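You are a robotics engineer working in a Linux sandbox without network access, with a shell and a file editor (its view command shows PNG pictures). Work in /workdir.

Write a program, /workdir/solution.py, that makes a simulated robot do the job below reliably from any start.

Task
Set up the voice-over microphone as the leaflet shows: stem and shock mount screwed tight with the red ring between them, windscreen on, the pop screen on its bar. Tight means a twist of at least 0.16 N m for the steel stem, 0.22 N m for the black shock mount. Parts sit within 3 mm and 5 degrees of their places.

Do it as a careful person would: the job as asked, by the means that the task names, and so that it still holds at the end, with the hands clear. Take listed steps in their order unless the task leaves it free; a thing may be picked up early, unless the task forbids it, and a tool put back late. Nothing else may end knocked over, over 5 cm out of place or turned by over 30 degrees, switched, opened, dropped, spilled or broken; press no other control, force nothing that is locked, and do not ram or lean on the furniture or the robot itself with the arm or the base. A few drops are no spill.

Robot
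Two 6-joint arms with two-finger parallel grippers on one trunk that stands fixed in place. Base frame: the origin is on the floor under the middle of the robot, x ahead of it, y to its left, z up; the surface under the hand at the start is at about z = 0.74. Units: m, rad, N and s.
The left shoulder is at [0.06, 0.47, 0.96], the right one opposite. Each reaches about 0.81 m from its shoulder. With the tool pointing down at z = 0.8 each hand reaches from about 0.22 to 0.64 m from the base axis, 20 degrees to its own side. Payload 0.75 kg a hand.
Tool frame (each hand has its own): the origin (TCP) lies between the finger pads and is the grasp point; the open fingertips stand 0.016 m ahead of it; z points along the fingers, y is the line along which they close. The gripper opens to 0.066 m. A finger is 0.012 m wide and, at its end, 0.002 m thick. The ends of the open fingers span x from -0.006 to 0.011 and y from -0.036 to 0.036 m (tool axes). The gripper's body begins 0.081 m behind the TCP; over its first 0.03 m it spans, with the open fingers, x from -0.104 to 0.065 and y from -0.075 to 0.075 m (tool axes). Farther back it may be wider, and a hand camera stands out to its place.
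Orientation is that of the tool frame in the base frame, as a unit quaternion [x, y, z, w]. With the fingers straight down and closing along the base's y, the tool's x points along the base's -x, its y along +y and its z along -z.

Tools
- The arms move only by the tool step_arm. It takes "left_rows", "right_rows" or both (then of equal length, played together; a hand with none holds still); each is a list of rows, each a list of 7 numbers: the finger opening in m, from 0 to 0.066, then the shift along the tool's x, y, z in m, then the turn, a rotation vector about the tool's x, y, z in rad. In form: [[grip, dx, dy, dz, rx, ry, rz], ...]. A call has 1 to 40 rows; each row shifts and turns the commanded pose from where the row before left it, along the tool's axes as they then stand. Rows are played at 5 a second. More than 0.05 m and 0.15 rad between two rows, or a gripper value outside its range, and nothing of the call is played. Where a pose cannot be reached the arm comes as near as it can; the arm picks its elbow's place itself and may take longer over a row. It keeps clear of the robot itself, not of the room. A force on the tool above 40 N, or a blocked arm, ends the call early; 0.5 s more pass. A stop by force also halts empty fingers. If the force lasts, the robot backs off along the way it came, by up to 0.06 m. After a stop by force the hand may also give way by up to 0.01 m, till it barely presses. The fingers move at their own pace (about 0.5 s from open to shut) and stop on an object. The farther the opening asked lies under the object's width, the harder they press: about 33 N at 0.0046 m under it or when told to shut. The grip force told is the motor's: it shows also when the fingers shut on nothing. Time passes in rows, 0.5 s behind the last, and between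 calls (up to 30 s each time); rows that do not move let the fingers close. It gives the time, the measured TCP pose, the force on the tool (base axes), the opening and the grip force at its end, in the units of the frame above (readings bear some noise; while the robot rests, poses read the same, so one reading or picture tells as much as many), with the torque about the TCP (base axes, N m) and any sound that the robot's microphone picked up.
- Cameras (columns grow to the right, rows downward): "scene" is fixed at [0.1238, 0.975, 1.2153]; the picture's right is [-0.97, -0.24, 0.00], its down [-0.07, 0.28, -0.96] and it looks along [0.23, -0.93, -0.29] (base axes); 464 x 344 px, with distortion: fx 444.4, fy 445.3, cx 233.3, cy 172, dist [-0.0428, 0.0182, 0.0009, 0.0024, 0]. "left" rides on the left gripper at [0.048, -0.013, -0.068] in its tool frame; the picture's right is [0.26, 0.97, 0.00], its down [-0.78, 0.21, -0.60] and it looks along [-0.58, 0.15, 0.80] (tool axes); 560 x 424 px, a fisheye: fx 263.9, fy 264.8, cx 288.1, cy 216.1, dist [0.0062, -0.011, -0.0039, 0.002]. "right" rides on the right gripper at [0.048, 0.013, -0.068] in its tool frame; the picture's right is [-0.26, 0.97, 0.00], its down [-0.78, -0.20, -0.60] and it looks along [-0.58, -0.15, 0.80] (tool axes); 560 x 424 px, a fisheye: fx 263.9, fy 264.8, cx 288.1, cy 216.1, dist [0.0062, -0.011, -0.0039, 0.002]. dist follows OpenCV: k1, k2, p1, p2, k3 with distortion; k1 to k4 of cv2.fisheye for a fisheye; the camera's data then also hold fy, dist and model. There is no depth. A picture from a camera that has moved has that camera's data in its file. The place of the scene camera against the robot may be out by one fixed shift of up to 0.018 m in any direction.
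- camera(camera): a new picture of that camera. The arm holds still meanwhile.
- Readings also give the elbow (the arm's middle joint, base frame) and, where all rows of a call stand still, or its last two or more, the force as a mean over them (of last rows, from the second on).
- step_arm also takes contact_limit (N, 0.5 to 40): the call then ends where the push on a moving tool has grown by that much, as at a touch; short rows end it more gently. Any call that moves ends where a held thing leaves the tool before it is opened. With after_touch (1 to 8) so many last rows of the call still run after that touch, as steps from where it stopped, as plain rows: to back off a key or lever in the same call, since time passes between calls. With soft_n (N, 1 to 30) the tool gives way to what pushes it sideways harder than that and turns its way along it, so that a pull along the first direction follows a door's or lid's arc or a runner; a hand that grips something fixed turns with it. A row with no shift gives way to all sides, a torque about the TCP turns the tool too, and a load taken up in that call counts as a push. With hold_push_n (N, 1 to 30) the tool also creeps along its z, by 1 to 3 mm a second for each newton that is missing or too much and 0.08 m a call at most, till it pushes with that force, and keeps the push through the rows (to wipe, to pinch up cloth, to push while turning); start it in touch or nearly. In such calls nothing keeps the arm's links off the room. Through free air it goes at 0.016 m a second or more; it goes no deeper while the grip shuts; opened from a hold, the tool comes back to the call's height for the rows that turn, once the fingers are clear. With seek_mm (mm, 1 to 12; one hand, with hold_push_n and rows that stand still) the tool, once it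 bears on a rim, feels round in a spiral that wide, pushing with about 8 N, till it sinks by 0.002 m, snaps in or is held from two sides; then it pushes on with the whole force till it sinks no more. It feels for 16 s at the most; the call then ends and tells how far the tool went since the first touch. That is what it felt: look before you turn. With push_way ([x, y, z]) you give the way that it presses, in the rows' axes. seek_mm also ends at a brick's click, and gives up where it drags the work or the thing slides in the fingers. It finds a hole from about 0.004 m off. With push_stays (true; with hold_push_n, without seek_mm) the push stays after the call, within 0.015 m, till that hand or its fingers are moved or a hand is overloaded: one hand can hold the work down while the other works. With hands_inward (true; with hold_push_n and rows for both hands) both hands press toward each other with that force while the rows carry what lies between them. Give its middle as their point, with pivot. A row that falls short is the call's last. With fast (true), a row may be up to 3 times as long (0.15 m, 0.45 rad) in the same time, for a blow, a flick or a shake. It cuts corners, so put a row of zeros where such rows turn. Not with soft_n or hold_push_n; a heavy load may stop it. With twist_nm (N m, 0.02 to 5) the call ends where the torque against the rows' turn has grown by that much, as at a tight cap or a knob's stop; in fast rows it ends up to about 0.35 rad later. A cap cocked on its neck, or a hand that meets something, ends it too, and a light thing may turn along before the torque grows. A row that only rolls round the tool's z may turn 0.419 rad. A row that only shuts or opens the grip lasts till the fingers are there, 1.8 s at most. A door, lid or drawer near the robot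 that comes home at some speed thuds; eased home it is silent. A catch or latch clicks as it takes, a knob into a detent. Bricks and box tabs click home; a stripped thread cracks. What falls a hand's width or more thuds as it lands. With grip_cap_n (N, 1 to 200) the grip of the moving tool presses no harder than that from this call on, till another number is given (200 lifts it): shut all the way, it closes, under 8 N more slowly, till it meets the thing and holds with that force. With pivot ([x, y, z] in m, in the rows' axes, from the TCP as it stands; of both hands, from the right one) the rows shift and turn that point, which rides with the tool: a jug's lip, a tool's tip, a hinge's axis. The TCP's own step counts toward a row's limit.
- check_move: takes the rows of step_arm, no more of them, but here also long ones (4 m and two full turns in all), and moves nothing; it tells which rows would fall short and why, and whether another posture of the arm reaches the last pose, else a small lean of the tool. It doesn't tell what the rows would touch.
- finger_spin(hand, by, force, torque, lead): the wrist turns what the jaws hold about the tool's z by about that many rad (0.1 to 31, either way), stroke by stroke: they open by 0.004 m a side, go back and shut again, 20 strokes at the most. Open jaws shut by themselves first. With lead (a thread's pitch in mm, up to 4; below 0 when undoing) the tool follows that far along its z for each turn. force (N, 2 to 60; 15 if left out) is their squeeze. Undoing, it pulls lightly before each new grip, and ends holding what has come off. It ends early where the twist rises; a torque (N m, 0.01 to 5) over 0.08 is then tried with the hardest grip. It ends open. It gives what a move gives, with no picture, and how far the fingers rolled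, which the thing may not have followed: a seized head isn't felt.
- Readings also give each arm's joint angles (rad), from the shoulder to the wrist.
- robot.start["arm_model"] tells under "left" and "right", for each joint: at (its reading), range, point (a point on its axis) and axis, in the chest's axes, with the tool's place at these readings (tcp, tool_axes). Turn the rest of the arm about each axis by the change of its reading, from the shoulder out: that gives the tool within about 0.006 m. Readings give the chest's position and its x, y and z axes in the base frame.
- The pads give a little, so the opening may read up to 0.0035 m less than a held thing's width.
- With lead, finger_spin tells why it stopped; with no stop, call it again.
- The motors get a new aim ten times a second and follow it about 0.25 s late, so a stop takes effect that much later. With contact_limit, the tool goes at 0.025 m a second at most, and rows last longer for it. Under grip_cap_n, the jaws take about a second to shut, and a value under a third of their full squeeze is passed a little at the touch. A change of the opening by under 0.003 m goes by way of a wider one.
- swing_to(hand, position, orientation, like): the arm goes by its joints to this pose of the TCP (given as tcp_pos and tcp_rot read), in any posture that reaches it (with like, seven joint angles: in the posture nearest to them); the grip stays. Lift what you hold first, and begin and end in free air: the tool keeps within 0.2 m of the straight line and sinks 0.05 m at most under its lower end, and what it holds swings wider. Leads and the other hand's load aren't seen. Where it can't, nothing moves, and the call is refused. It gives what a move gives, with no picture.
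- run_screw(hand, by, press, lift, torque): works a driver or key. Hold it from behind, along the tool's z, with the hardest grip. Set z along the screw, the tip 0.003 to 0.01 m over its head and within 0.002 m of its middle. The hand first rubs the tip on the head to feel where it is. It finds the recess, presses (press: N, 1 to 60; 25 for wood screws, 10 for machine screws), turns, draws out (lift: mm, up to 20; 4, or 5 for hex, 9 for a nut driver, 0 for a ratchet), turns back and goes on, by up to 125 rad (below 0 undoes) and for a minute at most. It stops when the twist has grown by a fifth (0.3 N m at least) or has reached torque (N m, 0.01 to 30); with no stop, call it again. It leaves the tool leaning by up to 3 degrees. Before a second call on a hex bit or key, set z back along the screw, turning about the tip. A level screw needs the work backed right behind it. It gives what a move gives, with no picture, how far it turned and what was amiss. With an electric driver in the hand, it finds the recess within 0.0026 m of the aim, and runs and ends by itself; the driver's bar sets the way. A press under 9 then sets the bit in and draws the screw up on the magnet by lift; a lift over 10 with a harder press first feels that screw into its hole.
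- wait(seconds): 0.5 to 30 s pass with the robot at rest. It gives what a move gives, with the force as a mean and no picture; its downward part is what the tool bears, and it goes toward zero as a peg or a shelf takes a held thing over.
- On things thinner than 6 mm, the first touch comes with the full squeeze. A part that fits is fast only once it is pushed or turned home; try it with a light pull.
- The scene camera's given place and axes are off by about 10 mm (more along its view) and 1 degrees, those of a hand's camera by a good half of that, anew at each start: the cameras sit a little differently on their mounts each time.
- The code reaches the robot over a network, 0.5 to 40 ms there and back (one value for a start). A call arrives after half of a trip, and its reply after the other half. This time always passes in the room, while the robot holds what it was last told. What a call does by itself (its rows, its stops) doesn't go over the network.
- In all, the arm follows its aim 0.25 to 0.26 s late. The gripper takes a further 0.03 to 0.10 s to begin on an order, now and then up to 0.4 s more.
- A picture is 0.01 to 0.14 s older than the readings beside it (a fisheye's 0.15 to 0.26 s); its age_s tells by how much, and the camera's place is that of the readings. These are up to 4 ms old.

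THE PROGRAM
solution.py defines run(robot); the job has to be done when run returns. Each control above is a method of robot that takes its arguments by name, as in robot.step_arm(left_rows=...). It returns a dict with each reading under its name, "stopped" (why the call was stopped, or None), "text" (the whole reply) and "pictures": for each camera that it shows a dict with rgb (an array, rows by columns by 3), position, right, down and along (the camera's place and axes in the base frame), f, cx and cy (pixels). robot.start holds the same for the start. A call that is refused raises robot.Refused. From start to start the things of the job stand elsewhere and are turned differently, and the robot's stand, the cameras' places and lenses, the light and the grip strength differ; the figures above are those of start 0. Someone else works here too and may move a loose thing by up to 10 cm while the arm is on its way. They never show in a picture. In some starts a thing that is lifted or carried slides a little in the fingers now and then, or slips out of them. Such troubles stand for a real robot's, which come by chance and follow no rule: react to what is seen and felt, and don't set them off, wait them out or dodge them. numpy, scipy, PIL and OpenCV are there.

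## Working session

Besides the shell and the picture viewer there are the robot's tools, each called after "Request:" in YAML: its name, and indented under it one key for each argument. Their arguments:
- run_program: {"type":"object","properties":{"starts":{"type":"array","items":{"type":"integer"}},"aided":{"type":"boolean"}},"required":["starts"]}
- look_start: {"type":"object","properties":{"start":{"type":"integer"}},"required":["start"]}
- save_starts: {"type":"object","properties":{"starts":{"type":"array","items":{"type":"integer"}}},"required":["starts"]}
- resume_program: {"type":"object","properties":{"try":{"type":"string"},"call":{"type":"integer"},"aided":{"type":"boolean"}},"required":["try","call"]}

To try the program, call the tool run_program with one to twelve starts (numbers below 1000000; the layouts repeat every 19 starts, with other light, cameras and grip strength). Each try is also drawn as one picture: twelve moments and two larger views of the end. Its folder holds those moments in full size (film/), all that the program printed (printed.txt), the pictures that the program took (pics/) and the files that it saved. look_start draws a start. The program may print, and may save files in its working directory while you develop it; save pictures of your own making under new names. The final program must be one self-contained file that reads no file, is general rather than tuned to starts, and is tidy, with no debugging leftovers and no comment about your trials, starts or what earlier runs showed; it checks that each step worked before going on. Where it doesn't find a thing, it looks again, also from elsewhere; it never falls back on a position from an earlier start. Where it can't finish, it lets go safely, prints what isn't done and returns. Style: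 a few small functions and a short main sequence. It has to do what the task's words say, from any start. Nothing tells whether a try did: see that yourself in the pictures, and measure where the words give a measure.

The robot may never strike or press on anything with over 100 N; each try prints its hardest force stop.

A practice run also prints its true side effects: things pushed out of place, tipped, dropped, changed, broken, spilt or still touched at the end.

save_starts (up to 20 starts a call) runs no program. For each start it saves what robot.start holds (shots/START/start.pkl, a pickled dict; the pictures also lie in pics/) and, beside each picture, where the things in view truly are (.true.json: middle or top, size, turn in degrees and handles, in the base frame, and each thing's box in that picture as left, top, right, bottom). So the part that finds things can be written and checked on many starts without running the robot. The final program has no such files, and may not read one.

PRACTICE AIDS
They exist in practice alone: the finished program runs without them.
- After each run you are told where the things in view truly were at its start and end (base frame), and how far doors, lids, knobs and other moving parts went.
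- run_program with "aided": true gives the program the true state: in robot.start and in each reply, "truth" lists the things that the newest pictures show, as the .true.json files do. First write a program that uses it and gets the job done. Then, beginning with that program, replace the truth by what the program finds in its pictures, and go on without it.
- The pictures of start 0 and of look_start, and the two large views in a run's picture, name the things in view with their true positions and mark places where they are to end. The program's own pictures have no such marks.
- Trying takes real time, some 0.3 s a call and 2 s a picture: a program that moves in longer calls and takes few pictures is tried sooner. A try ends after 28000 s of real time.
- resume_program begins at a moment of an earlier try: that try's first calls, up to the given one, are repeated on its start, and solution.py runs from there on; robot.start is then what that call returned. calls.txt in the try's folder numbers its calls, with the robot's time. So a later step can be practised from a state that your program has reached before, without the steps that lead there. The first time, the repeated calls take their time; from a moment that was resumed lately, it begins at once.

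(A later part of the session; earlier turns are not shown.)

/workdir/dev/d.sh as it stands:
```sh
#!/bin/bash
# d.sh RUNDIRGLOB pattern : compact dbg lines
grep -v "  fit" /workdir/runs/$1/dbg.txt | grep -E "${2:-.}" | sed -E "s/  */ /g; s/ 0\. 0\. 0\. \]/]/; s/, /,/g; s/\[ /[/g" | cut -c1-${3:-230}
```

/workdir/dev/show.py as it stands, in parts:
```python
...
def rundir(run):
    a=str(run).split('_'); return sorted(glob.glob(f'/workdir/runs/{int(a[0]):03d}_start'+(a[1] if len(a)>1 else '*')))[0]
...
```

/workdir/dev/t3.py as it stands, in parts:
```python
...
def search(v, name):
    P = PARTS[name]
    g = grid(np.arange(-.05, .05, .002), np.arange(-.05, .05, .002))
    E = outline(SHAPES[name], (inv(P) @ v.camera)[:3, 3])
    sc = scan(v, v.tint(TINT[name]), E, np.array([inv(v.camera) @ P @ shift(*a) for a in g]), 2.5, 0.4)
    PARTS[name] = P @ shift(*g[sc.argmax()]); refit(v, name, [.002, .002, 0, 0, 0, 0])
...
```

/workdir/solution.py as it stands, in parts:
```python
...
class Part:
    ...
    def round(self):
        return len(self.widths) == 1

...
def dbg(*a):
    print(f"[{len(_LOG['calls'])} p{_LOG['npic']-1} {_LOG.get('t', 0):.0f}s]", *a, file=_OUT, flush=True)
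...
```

Request:
run_program:
  starts: [33,35,20,40,43,45]
  aided: true

```text
start 33: the program ran to its end; ended at 975 s after 873 calls; force stops 0; side effects: none; picture: runs/017_start33/film.png
truly, at the start (base frame, m): red damper ring middle [0.445, 0.21, 0.755], turned -90.0 degrees; silver microphone middle [0.575, -0.095, 0.814], turned -90.0 degrees; blue windscreen middle [0.576, -0.177, 0.778], turned -63.0 degrees; flat steel bar middle [0.445, -0.09, 0.824], turned -90.0 degrees; round pop screen middle [0.455, -0.165, 0.806], turned -90.0 degrees; steel stem middle [0.445, 0.13, 0.789], turned -90.0 degrees; black shock mount middle [0.568, 0.186, 0.77], turned -23.0 degrees; microphone foot middle [0.515, 0.02, 0.764], turned -90.0 degrees; microphone parts board middle [0.515, 0.02, 0.755], turned -90.0 degrees
truly, at the end (base frame, m): red damper ring middle [0.545, 0.023, 0.835], turned -46.0 degrees; silver microphone middle [0.545, 0.024, 0.926], turned -90.0 degrees; blue windscreen middle [0.546, 0.024, 0.984], turned -77.0 degrees; flat steel bar middle [0.472, 0.022, 0.83], turned -89.0 degrees; round pop screen middle [0.472, 0.022, 0.944], turned -89.0 degrees; steel stem middle [0.545, 0.024, 0.81], turned 122.0 degrees; black shock mount middle [0.545, 0.024, 0.862], turned 154.0 degrees
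The stem is fitted.
The ring is fitted.
The shock mount is fitted.
The microphone is fitted.
The windscreen is fitted.
The bar is fitted.
Trouble: the pop screen is not seen on its seat.
The pop screen is fitted.
The microphone is set up.

start 35: the program ran to its end; ended at 935 s after 834 calls; force stops 0; side effects: none; picture: runs/017_start35/film.png
truly, at the start (base frame, m): red damper ring middle [0.395, 0.16, 0.755], turned -90.0 degrees; silver microphone middle [0.525, -0.145, 0.814], turned -90.0 degrees; blue windscreen middle [0.513, -0.206, 0.778], turned 170.0 degrees; flat steel bar middle [0.395, -0.14, 0.824], turned -90.0 degrees; round pop screen middle [0.405, -0.215, 0.806], turned -90.0 degrees; steel stem middle [0.395, 0.08, 0.789], turned -90.0 degrees; black shock mount middle [0.51, 0.12, 0.77], turned -90.0 degrees; microphone foot middle [0.465, -0.03, 0.764], turned -90.0 degrees; microphone parts board middle [0.465, -0.03, 0.755], turned -90.0 degrees; microphone leaflet middle [0.716, -0.072, 0.873], turned -87.0 degrees
truly, at the end (base frame, m): red damper ring middle [0.495, -0.033, 0.835], turned -61.0 degrees; silver microphone middle [0.496, -0.033, 0.926], turned -90.0 degrees; blue windscreen middle [0.496, -0.033, 0.984], turned 125.0 degrees; flat steel bar middle [0.423, -0.031, 0.83], turned -92.0 degrees; round pop screen middle [0.423, -0.031, 0.944], turned -92.0 degrees; steel stem middle [0.495, -0.033, 0.81], turned 88.0 degrees; black shock mount middle [0.495, -0.033, 0.862], turned 84.0 degrees; silver sleeve middle [0.545, 0.545, 0.792], turned -90.0 degrees; black thumb nut middle [0.545, 0.485, 0.757], turned -90.0 degrees; silver sleeve middle [0.545, 0.6, 0.792], turned -90.0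 degrees; silver sleeve middle [0.61, 0.545, 0.792], turned -90.0 degrees; black thumb nut middle [0.605, 0.485, 0.757], turned -90.0 degrees; silver sleeve middle [0.61, 0.6, 0.792], turned -90.0 degrees
The stem is fitted.
The ring is fitted.
The shock mount is fitted.
The microphone is fitted.
The windscreen is fitted.
The bar is fitted.
The pop screen is fitted.
The microphone is set up.

start 20: the program ran to its end; ended at 852 s after 740 calls; force stops 0; side effects: none; picture: runs/017_start20/film.png
truly, at the start (base frame, m): red damper ring middle [0.282, 0.179, 0.755], turned 94.0 degrees; silver microphone middle [0.425, -0.095, 0.814], turned -90.0 degrees; blue windscreen middle [0.415, -0.175, 0.778], turned -90.0 degrees; flat steel bar middle [0.295, -0.09, 0.824], turned -90.0 degrees; round pop screen middle [0.305, -0.165, 0.806], turned -90.0 degrees; steel stem middle [0.295, 0.13, 0.789], turned -90.0 degrees; black shock mount middle [0.41, 0.17, 0.77], turned -90.0 degrees; microphone foot middle [0.365, 0.02, 0.764], turned -90.0 degrees; microphone parts board middle [0.365, 0.02, 0.755], turned -90.0 degrees; microphone leaflet middle [0.605, -0.043, 0.873], turned -89.0 degrees; black thumb nut middle [0.445, 0.535, 0.757], turned -90.0 degrees; black thumb nut middle [0.505, 0.535, 0.757], turned -90.0 degrees
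truly, at the end (base frame, m): red damper ring middle [0.396, 0.022, 0.835], turned 95.0 degrees; silver microphone middle [0.397, 0.022, 0.926], turned -75.0 degrees; blue windscreen middle [0.397, 0.022, 0.984], turned -120.0 degrees; flat steel bar middle [0.324, 0.021, 0.83], turned -90.0 degrees; round pop screen middle [0.324, 0.021, 0.944], turned -90.0 degrees; steel stem middle [0.396, 0.021, 0.81], turned 76.0 degrees; black shock mount middle [0.396, 0.021, 0.862], turned 72.0 degrees; silver sleeve middle [0.445, 0.595, 0.792], turned -90.0 degrees; black thumb nut middle [0.445, 0.535, 0.757], turned -90.0 degrees; silver sleeve middle [0.51, 0.595, 0.792], turned -90.0 degrees; silver sleeve middle [0.445, 0.65, 0.792], turned -90.0 degrees; black thumb nut middle [0.505, 0.535, 0.757], turned -90.0 degrees; black thumb nut middle [0.565, 0.535, 0.757], turned -90.0 degrees; white dust filter middle [0.625, 0.585, 0.802], turned -90.0 degrees; black fan cassette middle [0.625, 0.645, 0.798], turned -90.0 degrees
The stem is fitted.
The ring is fitted.
The shock mount is fitted.
The microphone is fitted.
The windscreen is fitted.
The bar is fitted.
The pop screen is fitted.
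The microphone is set up.

start 40: the program ran to its end; ended at 796 s after 663 calls; force stops 0; side effects: none; picture: runs/017_start40/film.png
truly, at the start (base frame, m): red damper ring middle [0.295, 0.16, 0.755], turned -90.0 degrees; silver microphone middle [0.425, -0.145, 0.814], turned -90.0 degrees; blue windscreen middle [0.415, -0.225, 0.778], turned -90.0 degrees; flat steel bar middle [0.295, -0.14, 0.824], turned -90.0 degrees; round pop screen middle [0.305, -0.215, 0.806], turned -90.0 degrees; steel stem middle [0.295, 0.08, 0.789], turned -90.0 degrees; black shock mount middle [0.41, 0.12, 0.77], turned -90.0 degrees; microphone foot middle [0.365, -0.03, 0.764], turned -90.0 degrees; microphone parts board middle [0.365, -0.03, 0.755], turned -90.0 degrees; microphone leaflet middle [0.649, -0.093, 0.873], turned -92.0 degrees
truly, at the end (base frame, m): red damper ring middle [0.398, -0.028, 0.835], turned -43.0 degrees; silver microphone middle [0.398, -0.028, 0.926], turned -90.0 degrees; blue windscreen middle [0.399, -0.027, 0.984], turned -105.0 degrees; flat steel bar middle [0.326, -0.028, 0.83], turned -91.0 degrees; round pop screen middle [0.328, -0.027, 0.944], turned -91.0 degrees; steel stem middle [0.398, -0.028, 0.81], turned 89.0 degrees; black shock mount middle [0.398, -0.028, 0.862], turned 43.0 degrees; black thumb nut middle [0.565, 0.485, 0.757], turned -90.0 degrees; white dust filter middle [0.625, 0.535, 0.802], turned -90.0 degrees; black thumb nut middle [0.625, 0.485, 0.757], turned -90.0 degrees
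The stem is fitted.
The ring is fitted.
The shock mount is fitted.
The microphone is fitted.
The windscreen is fitted.
The bar is fitted.
The pop screen is fitted.
The microphone is set up.

start 43: the program ran to its end; ended at 894 s after 777 calls; force stops 0; side effects: none; picture: runs/017_start43/film.png
truly, at the start (base frame, m): red damper ring middle [0.412, 0.219, 0.755], turned -108.0 degrees; silver microphone middle [0.525, -0.095, 0.814], turned -90.0 degrees; blue windscreen middle [0.534, -0.172, 0.778], turned 38.0 degrees; flat steel bar middle [0.395, -0.09, 0.824], turned -90.0 degrees; round pop screen middle [0.405, -0.165, 0.806], turned -90.0 degrees; steel stem middle [0.395, 0.13, 0.789], turned -90.0 degrees; black shock mount middle [0.51, 0.17, 0.77], turned -90.0 degrees; microphone foot middle [0.465, 0.02, 0.764], turned -90.0 degrees; microphone parts board middle [0.465, 0.02, 0.755], turned -90.0 degrees
truly, at the end (base frame, m): red damper ring middle [0.497, 0.022, 0.835], turned -74.0 degrees; silver microphone middle [0.497, 0.022, 0.926], turned -121.0 degrees; blue windscreen middle [0.497, 0.022, 0.984], turned 39.0 degrees; flat steel bar middle [0.425, 0.021, 0.83], turned -90.0 degrees; round pop screen middle [0.424, 0.021, 0.944], turned -90.0 degrees; steel stem middle [0.497, 0.021, 0.81], turned 90.0 degrees; black shock mount middle [0.497, 0.021, 0.862], turned 87.0 degrees; silver sleeve middle [0.545, 0.595, 0.792], turned -90.0 degrees; black thumb nut middle [0.545, 0.535, 0.757], turned -90.0 degrees; silver sleeve middle [0.545, 0.65, 0.792], turned -90.0 degrees; silver sleeve middle [0.61, 0.595, 0.792], turned -90.0 degrees; black thumb nut middle [0.605, 0.535, 0.757], turned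 -90.0 degrees; silver sleeve middle [0.61, 0.65, 0.792], turned -90.0 degrees
The stem is fitted.
The ring is fitted.
The shock mount is fitted.
The microphone is fitted.
The windscreen is fitted.
The bar is fitted.
The pop screen is fitted.
The microphone is set up.

start 45: the program ran to its end; ended at 878 s after 790 calls; force stops 0; side effects: none; picture: runs/017_start45/film.png
truly, at the start (base frame, m): red damper ring middle [0.295, 0.21, 0.755], turned -90.0 degrees; silver microphone middle [0.425, -0.095, 0.814], turned -90.0 degrees; blue windscreen middle [0.415, -0.175, 0.778], turned -90.0 degrees; flat steel bar middle [0.295, -0.09, 0.824], turned -90.0 degrees; round pop screen middle [0.305, -0.165, 0.806], turned -90.0 degrees; steel stem middle [0.282, 0.142, 0.789], turned -178.0 degrees; black shock mount middle [0.41, 0.17, 0.77], turned -90.0 degrees; microphone foot middle [0.365, 0.02, 0.764], turned -90.0 degrees; microphone parts board middle [0.365, 0.02, 0.755], turned -90.0 degrees; microphone leaflet middle [0.646, -0.027, 0.873], turned -85.0 degrees
truly, at the end (base frame, m): red damper ring middle [0.395, 0.02, 0.835], turned -92.0 degrees; silver microphone middle [0.396, 0.021, 0.926], turned -106.0 degrees; blue windscreen middle [0.396, 0.022, 0.984], turned -105.0 degrees; flat steel bar middle [0.323, 0.021, 0.83], turned -90.0 degrees; round pop screen middle [0.323, 0.021, 0.944], turned -90.0 degrees; steel stem middle [0.395, 0.021, 0.81], turned 2.0 degrees; black shock mount middle [0.395, 0.021, 0.862], turned 70.0 degrees; silver sleeve middle [0.445, 0.595, 0.792], turned -90.0 degrees; black thumb nut middle [0.445, 0.535, 0.757], turned -90.0 degrees; silver sleeve middle [0.51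, 0.595, 0.792], turned -90.0 degrees; silver sleeve middle [0.445, 0.65, 0.792], turned -90.0 degrees; silver sleeve middle [0.51, 0.65, 0.792], turned -90.0 degrees; black thumb nut middle [0.565, 0.535, 0.757], turned -90.0 degrees; white dust filter middle [0.625, 0.585, 0.802], turned -90.0 degrees; black thumb nut middle [0.625, 0.535, 0.757], turned -90.0 degrees; black fan cassette middle [0.625, 0.645, 0.798], turned -90.0 degrees
The stem is fitted.
The ring is fitted.
The shock mount is fitted.
The microphone is fitted.
The windscreen is fitted.
The bar is fitted.
The pop screen is fitted.
The microphone is set up.
```

```bash
cd /workdir && cat > final.sh <<'E'
#!/bin/bash
cd /workdir; cat src/[a-z]_*.py | grep -vE "^\s*(dbg|st)\(" | sed -E "s/; st\(.*$//" > solution.py; python3 -m py_compile solution.py; grep -nE "dbg|truth|\bst\(|\bmm\(" solution.py; wc -l solution.py
E
chmod +x final.sh; mkdir -p keep; cp -r src keep/src17
cat > dev/sum.py <<'E'
import sys,re,glob,numpy as np
from show import rundir
for run in sys.argv[1:]:
  for d in ([rundir(run)] if '_' in run else sorted(glob.glob(f'/workdir/runs/{int(run):03d}_*'))):
    out=[]; cur=None; last={}; low=[]
    for l in open(d+'/dbg.txt'):
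        if m:=re.search(r"plan ([a-z ]+) ([\d.]+) (\w+) (.*)",l): cur=dict(n=m[1][:4],c=m[2],h=m[3][0],p=m[4].replace(' ',''),o=0,s=0,x=''); out.append(cur)
        if cur and ' over ' in l: cur['o']+=1
        if cur and ' slide ' in l: cur['s']+=1
        if m:=re.search(r"p(\d+) .*fit (\S+.*) share ([\d.]+) n (\d+)",l):
            if int(m[4])>0 and float(m[3])<.66: low.append(f"p{m[1]}{m[2].split(':')[1][:4] or 'cal'}{m[3]}")
        if m:=re.search(r"\] ([a-z ]+) (shut|lifted|over|fed) .*'hold', (\[.*\])",l):
            h=np.array(eval(m[3]))
            if m[2]!='shut' and (abs(h-last[m[1]])[:3]>3).any(): cur['x']+=f" {m[2]}{(h-last[m[1]]).round().astype(int).tolist()}".replace(', ',',')
            last[m[1]]=h
        if ('FAILED' in l or '<<' in l or 'Traceback' in l):
            if cur: cur['x']+=' !'+l.strip()[:110]
            else: low.append(l.strip()[:110])
    print(d.split('/')[-1],' | '.join(f"{c['n']} {c['h']}{c['p']}{c['c']} {c['o']}/{c['s']}{c['x']}" for c in out),'\n    low:',' '.join(dict.fromkeys(low))[:300])
E
cd dev; python3 sum.py 17; cd ..; dev/d.sh 017_start33 . 200 | tail -14 | sed -E "s/ F \[[^]]*\] \[[^]]*\]//" | grep -v travel; dev/d.sh 017_start33 "pop screen (gap|fed)|found pop" 200;  dev/d.sh 017_start40 . 200 | tail -9 | sed -E "s/ F \[[^]]*\] \[[^]]*\]//"; tail -qn1 runs/017*/dbg.txt; ./final.sh
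```

```text
017_start20 stem l[0,-60,-60]0.35 1/2 | ring l[10,-60,-60]0.72 1/3 | shoc l[10,-45,-45]0.4 1/2 | micr r[20,45,60]1.28 1/2 | wind r[30,90,60]1.6 1/2 | bar r[40,0,0]2.27 1/4 | pop  r[50,90,90]3.97 1/3 
    low: p37ring0.13 p66micr0.59 p75wind0.18
017_start33 stem l[30,-75,-45]1.55 1/2 | ring l[30,-90,-45]1.91 1/1 | shoc l[40,-60,-45]1.95 1/1 | micr r[50,60,60]3.32 1/2 | wind r[60,75,60]3.14 1/2 | bar r[40,0,0]2.39 1/8 | pop  r[60,90,90]3.02 1/6 over[5,0,3,0,-1,0] ![791 p110 870s] FAILED the pop screen is not seen on its seat | pop  r[60,90,90]2.8 2/16 
    low: p42ring0.65 p97bar0.46 p98bar0.62 p100bar0.65 p110pop 0.34
017_start35 stem r[30,45,45]1.15 2/15 | ring l[40,-90,-60]2.13 1/2 | shoc l[40,-75,-60]1.9 1/2 over[0,0,3,-2,-2,-2] | micr r[30,45,45]1.21 1/2 | wind r[40,90,45]2.06 1/2 | bar r[40,0,0]2.16 1/4 | pop  r[50,90,90]3.34 1/7 over[4,0,3,1,0,0] 
    low: p61shoc0.38 p108cal0.63 p115pop 0.65
017_start40 stem r[10,60,60]0.64 1/2 | ring l[20,-105,-60]1.31 1/2 | shoc l[20,-45,-60]0.82 1/2 | micr r[20,45,45]1.16 1/2 | wind r[20,75,60]1.11 1/2 | bar r[40,0,0]2.44 1/5 fed[3,0,-2,0,2,0] | pop  r[50,90,90]4.69 1/6 
    low: p34ring0.22 p34ring0.64 p72wind0.31 p82bar0.52 p83bar0.52
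017_start43 stem l[20,-45,-45]0.96 1/2 | ring l[20,-75,-45]1.69 1/2 | shoc l[30,-60,-45]1.37 1/1 | micr r[40,75,45]1.87 1/2 | wind r[50,75,75]2.45 1/2 | bar r[40,0,0]2.12 1/4 | pop  r[50,90,90]3.19 1/9 
    low: p41ring0.12 p85wind0.19 p89cal0.59 p95bar0.57
017_start45 stem l[10,-45,-45]0.4 1/10 | ring l[10,-45,-45]0.54 1/1 | shoc l[10,-45,-45]0.57 1/10 | micr r[30,75,60]1.38 1/2 | wind r[30,75,60]1.63 1/2 | bar r[40,0,0]2.77 1/4 | pop  r[50,90,90]4.06 1/7 
    low: p75wind0.32 p84bar0.63
[852 p123 951s] slide [1.5 -0.38 -0.31] [-8.4,-6.8,1.9]
[853 p123 952s] slide [3.31 1.43 -0.1 ] [-8.4,-7.7,2.9]
[854 p123 952s] slide [3.33 2.77 -3.19] [-8.0,-6.5,0.9]
[855 p123 953s] slide [5.52 4.37 -5.18] [-8.0,-7.3,2.7]
[856 p123 955s] feed [-0.01 -0.29 8.61] [-9.2,-7.2,1.2]
[857 p123 956s] feed [-0.82 -0.69 3.66] [1.2,0.8,2.9]
[858 p123 957s] feed [-1.02 -0.34 0.02] [1.2,0.7,3.5]
[859 p123 958s] feed [0.55 1.22 0.27] [-7.4,-7.2,4.5]
[860 p123 959s] feed [0.85 1.38 0.12] [0.4,-1.1,7.8]
[862 p124 960s] pop screen fed [-41.75 1.78 138.27 0.73 -0.4 0.01] w 0.015 32.8 [([-42,1],-89.0,2,[137,254])] ('hold',[21.8,-0.0,20.0,89.8,-89.9,-53.4])
[863 p124 961s] home [0.4 -0.9 -0.4] [0. 0.2 0. ]
[868 p125 965s] pop screen gap [-42.99 -0.16 137.94 0.13 0.28 -0.11] w 0.0393 0.0 [([-43,-1],-89.0,0,[138,252])] 
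[873 p125 975s] cpu 34.343198327
[41 p11 61s] found pop screen [-59.96 -185.37 0. 0. 0. 0.17] [([-60,-185],-90.0,0,[0,114])]
[785 p109 864s] pop screen fed [-40.72 1.75 138.57 0.8 -0.07 -0.58] F [3.4,0.9,7.0] [-0.09,0.15,0.27] w 0.0155 33.4 [([-41,1],-90.0,2,[137,253])] ('hold',[25.8,0.1,21.3,91.2,-91.0,-52.4])
[791 p110 870s] pop screen gap [-38.4 -0.57 138.45 0.01 -0.08 -0.59] F [9.9,9.0,-3.5] [0.07,-0.07,-0.21] w 0.0392 0.1 [([-35,-1],-89.0,4,[137,252])] 
[815 p116 910s] found pop screen [-38.48 0.25 138.22 -0. 3.94 -0.25] [([-35,-1],-89.0,4,[137,252])]
[862 p124 960s] pop screen fed [-41.75 1.78 138.27 0.73 -0.4 0.01] F [0.7,-0.9,7.0] [-0.06,0.03,0.06] w 0.015 32.8 [([-42,1],-89.0,2,[137,254])] ('hold',[21.8,-0.0,20.0,89.8,-89.9,-53.4])
[868 p125 965s] pop screen gap [-42.99 -0.16 137.94 0.13 0.28 -0.11] F [10.2,8.5,-4.3] [0.09,-0.08,-0.24] w 0.0393 0.0 [([-43,-1],-89.0,0,[138,252])] 
[647 p91 777s] feed [-0.04 0.32 2.37] [0.7,0.3,3.0]
[648 p91 778s] feed [0.13 0.65 0.58] [1.5,-0.8,4.2]
[649 p91 779s] feed [-0.35 0.41 0.56] [-5.0,-5.5,5.2]
[650 p91 780s] feed [1. 2.33 0.54] [1.4,0.6,8.4]
[652 p92 781s] pop screen fed [-41.27 2.59 138.5 0.75 -0.2 -0.2 ] w 0.0155 32.7 [([-41,3],-91.0,1,[138,252])] ('hold',[19.6,0.2,21.4,97.7,-97.3,-45.1])
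[653 p92 782s] home [-0.3 0.3 -0.6] [0.2 0. 0.1]
[658 p93 787s] pop screen gap [-43.09 -0.07 138.65 0.34 2.5 -0.26] w 0.0395 0.1 [([-40,1],-91.0,3,[138,252])] 
[662 p93 791s] travel right 0.89 [-45.66 -43.74 290.77] [-6.52 -423.09 329.02] [-6.52 -423.09 329.02]
[663 p93 796s] cpu 32.935756311
[740 p96 852s] cpu 32.636190142
[873 p125 975s] cpu 34.343198327
[834 p117 935s] cpu 33.695869573
[663 p93 796s] cpu 32.935756311
[777 p108 894s] cpu 31.589612417
[790 p98 878s] cpu 33.026742339
1098 solution.py
```

Request:
run_program:
  starts: [101,102,103,104]

```text
start 101: the program ran to its end; ended at 21 s after 16 calls; force stops 0; side effects: none; picture: runs/018_start101/film.png
truly, at the start (base frame, m): red damper ring middle [0.395, 0.11, 0.755], turned -90.0 degrees; silver microphone middle [0.525, -0.195, 0.814], turned -90.0 degrees; blue windscreen middle [0.525, -0.293, 0.778], turned 0.0 degrees; flat steel bar middle [0.395, -0.19, 0.824], turned -90.0 degrees; round pop screen middle [0.405, -0.265, 0.806], turned -90.0 degrees; steel stem middle [0.395, 0.03, 0.789], turned -90.0 degrees; black shock mount middle [0.51, 0.07, 0.77], turned -90.0 degrees; microphone foot middle [0.465, -0.08, 0.764], turned -90.0 degrees; microphone parts board middle [0.465, -0.08, 0.755], turned -90.0 degrees; microphone leaflet middle [0.733, -0.159, 0.873], turned -93.0 degrees
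truly, at the end (base frame, m): red damper ring middle [0.395, 0.11, 0.755], turned -90.0 degrees; silver microphone middle [0.525, -0.195, 0.814], turned -90.0 degrees; blue windscreen middle [0.525, -0.293, 0.778], turned 0.0 degrees; flat steel bar middle [0.395, -0.19, 0.824], turned -90.0 degrees; round pop screen middle [0.405, -0.265, 0.806], turned -90.0 degrees; steel stem middle [0.395, 0.03, 0.789], turned -90.0 degrees; black shock mount middle [0.51, 0.07, 0.77], turned -90.0 degrees; silver sleeve middle [0.545, 0.495, 0.792], turned -90.0 degrees; silver sleeve middle [0.545, 0.55, 0.792], turned -90.0 degrees; black thumb nut middle [0.545, 0.435, 0.757], turned -90.0 degrees; silver sleeve middle [0.61, 0.495, 0.792], turned -90.0 degrees; silver sleeve middle [0.61, 0.55, 0.792], turned -90.0 degrees; black thumb nut middle [0.605, 0.435, 0.757], turned -90.0 degrees; black thumb nut middle [0.665, 0.435, 0.757], turned -90.0 degrees
Giving up: the foot is not seen where it should be.
Not done: stem, ring, shock mount, microphone, windscreen, bar, pop screen.

start 102: the program ran to its end; ended at 898 s after 777 calls; force stops 0; side effects: none; picture: runs/018_start102/film.png
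truly, at the start (base frame, m): red damper ring middle [0.295, 0.21, 0.755], turned -90.0 degrees; silver microphone middle [0.425, -0.095, 0.814], turned -90.0 degrees; blue windscreen middle [0.415, -0.175, 0.778], turned -90.0 degrees; flat steel bar middle [0.295, -0.09, 0.824], turned -90.0 degrees; round pop screen middle [0.305, -0.165, 0.806], turned -90.0 degrees; steel stem middle [0.282, 0.142, 0.789], turned -178.0 degrees; black shock mount middle [0.41, 0.17, 0.77], turned -90.0 degrees; microphone foot middle [0.365, 0.02, 0.764], turned -90.0 degrees; microphone parts board middle [0.365, 0.02, 0.755], turned -90.0 degrees; microphone leaflet middle [0.646, -0.027, 0.873], turned -85.0 degrees
truly, at the end (base frame, m): red damper ring middle [0.396, 0.024, 0.835], turned -106.0 degrees; silver microphone middle [0.397, 0.024, 0.926], turned -105.0 degrees; blue windscreen middle [0.397, 0.025, 0.984], turned -123.0 degrees; flat steel bar middle [0.324, 0.023, 0.83], turned -89.0 degrees; round pop screen middle [0.324, 0.022, 0.944], turned -89.0 degrees; steel stem middle [0.396, 0.024, 0.81], turned -40.0 degrees; black shock mount middle [0.396, 0.024, 0.862], turned 71.0 degrees; silver sleeve middle [0.445, 0.595, 0.792], turned -90.0 degrees; black thumb nut middle [0.445, 0.535, 0.757], turned -90.0 degrees; silver sleeve middle [0.51, 0.595, 0.792], turned -90.0 degrees; silver sleeve middle [0.445, 0.65, 0.792], turned -90.0 degrees; black thumb nut middle [0.505, 0.535, 0.757], turned -90.0 degrees; silver sleeve middle [0.51, 0.65, 0.792], turned -90.0 degrees; black thumb nut middle [0.565, 0.535, 0.757], turned -90.0 degrees; white dust filter middle [0.625, 0.585, 0.802], turned -90.0 degrees; black thumb nut middle [0.625, 0.535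, 0.757], turned -90.0 degrees
The stem is fitted.
The ring is fitted.
The shock mount is fitted.
The microphone is fitted.
The windscreen is fitted.
The bar is fitted.
The pop screen is fitted.
The microphone is set up.

start 103: the program ran to its end; ended at 795 s after 689 calls; force stops 0; side effects: none; picture: runs/018_start103/film.png
truly, at the start (base frame, m): red damper ring middle [0.308, 0.09, 0.755], turned -9.0 degrees; silver microphone middle [0.425, -0.195, 0.814], turned -90.0 degrees; blue windscreen middle [0.434, -0.263, 0.778], turned -70.0 degrees; flat steel bar middle [0.295, -0.19, 0.824], turned -90.0 degrees; round pop screen middle [0.305, -0.265, 0.806], turned -90.0 degrees; steel stem middle [0.31, 0.013, 0.789], turned 96.0 degrees; black shock mount middle [0.41, 0.07, 0.77], turned -90.0 degrees; microphone foot middle [0.365, -0.08, 0.764], turned -90.0 degrees; microphone parts board middle [0.365, -0.08, 0.755], turned -90.0 degrees; microphone leaflet middle [0.65, -0.142, 0.873], turned -92.0 degrees
truly, at the end (base frame, m): red damper ring middle [0.395, -0.081, 0.835], turned -9.0 degrees; silver microphone middle [0.395, -0.08, 0.926], turned -90.0 degrees; blue windscreen middle [0.396, -0.08, 0.984], turned -71.0 degrees; flat steel bar middle [0.323, -0.08, 0.83], turned -91.0 degrees; round pop screen middle [0.323, -0.08, 0.944], turned -91.0 degrees; steel stem middle [0.395, -0.08, 0.81], turned -85.0 degrees; black shock mount middle [0.395, -0.08, 0.862], turned 58.0 degrees; silver sleeve middle [0.445, 0.495, 0.792], turned -90.0 degrees; silver sleeve middle [0.445, 0.55, 0.792], turned -90.0 degrees; black thumb nut middle [0.445, 0.435, 0.757], turned -90.0 degrees; silver sleeve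 middle [0.51, 0.55, 0.792], turned -90.0 degrees; black thumb nut middle [0.565, 0.435, 0.757], turned -90.0 degrees; white dust filter middle [0.625, 0.485, 0.802], turned -90.0 degrees; black fan cassette middle [0.625, 0.545, 0.798], turned -90.0 degrees; drive chassis middle [0.478, 0.74, 0.817], turned -90.0 degrees
The stem is fitted.
The ring is fitted.
The shock mount is fitted.
The microphone is fitted.
The windscreen is fitted.
The bar is fitted.
The pop screen is fitted.
The microphone is set up.

start 104: the program ran to its end; ended at 848 s after 752 calls; force stops 0; side effects: none; picture: runs/018_start104/film.png
truly, at the start (base frame, m): red damper ring middle [0.401, 0.225, 0.755], turned -75.0 degrees; silver microphone middle [0.525, -0.095, 0.814], turned -90.0 degrees; blue windscreen middle [0.515, -0.175, 0.778], turned -90.0 degrees; flat steel bar middle [0.395, -0.09, 0.824], turned -90.0 degrees; round pop screen middle [0.405, -0.165, 0.806], turned -90.0 degrees; steel stem middle [0.407, 0.114, 0.789], turned 29.0 degrees; black shock mount middle [0.51, 0.17, 0.77], turned -90.0 degrees; microphone foot middle [0.465, 0.02, 0.764], turned -90.0 degrees; microphone parts board middle [0.465, 0.02, 0.755], turned -90.0 degrees; microphone leaflet middle [0.717, -0.026, 0.873], turned -86.0 degrees
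truly, at the end (base frame, m): red damper ring middle [0.498, 0.023, 0.835], turned -25.0 degrees; silver microphone middle [0.498, 0.023, 0.926], turned -122.0 degrees; blue windscreen middle [0.498, 0.023, 0.984], turned -105.0 degrees; flat steel bar middle [0.425, 0.021, 0.83], turned -89.0 degrees; round pop screen middle [0.426, 0.021, 0.944], turned -89.0 degrees; steel stem middle [0.498, 0.022, 0.81], turned -149.0 degrees; black shock mount middle [0.498, 0.022, 0.862], turned 97.0 degrees; silver sleeve middle [0.545, 0.595, 0.792], turned -90.0 degrees; black thumb nut middle [0.545, 0.535, 0.757], turned -90.0 degrees; silver sleeve middle [0.545, 0.65, 0.792], turned -90.0 degrees; silver sleeve middle [0.61, 0.595, 0.792], turned -90.0 degrees; black thumb nut middle [0.605, 0.535, 0.757], turned -90.0 degrees; silver sleeve middle [0.61, 0.65, 0.792], turned -90.0 degrees
The stem is fitted.
The ring is fitted.
The shock mount is fitted.
The microphone is fitted.
The windscreen is fitted.
The bar is fitted.
The pop screen is fitted.
The microphone is set up.
```

```bash
cd /workdir && ls runs | tail -20 && wc -l src/*.py
```

```text
015_start20
015_start25
015_start28
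015_start29
016_start29
016_start30
016_start31
016_start33
016_start35
016_start37
017_start20
017_start33
017_start35
017_start40
017_start43
017_start45
018_start101
018_start102
018_start103
018_start104
  213 src/a_geom.py
  155 src/b_vision.py
  192 src/c_arm.py
  138 src/d_bench.py
  105 src/e_plan.py
  267 src/f_skills.py
   43 src/z_main.py
 1113 total
```

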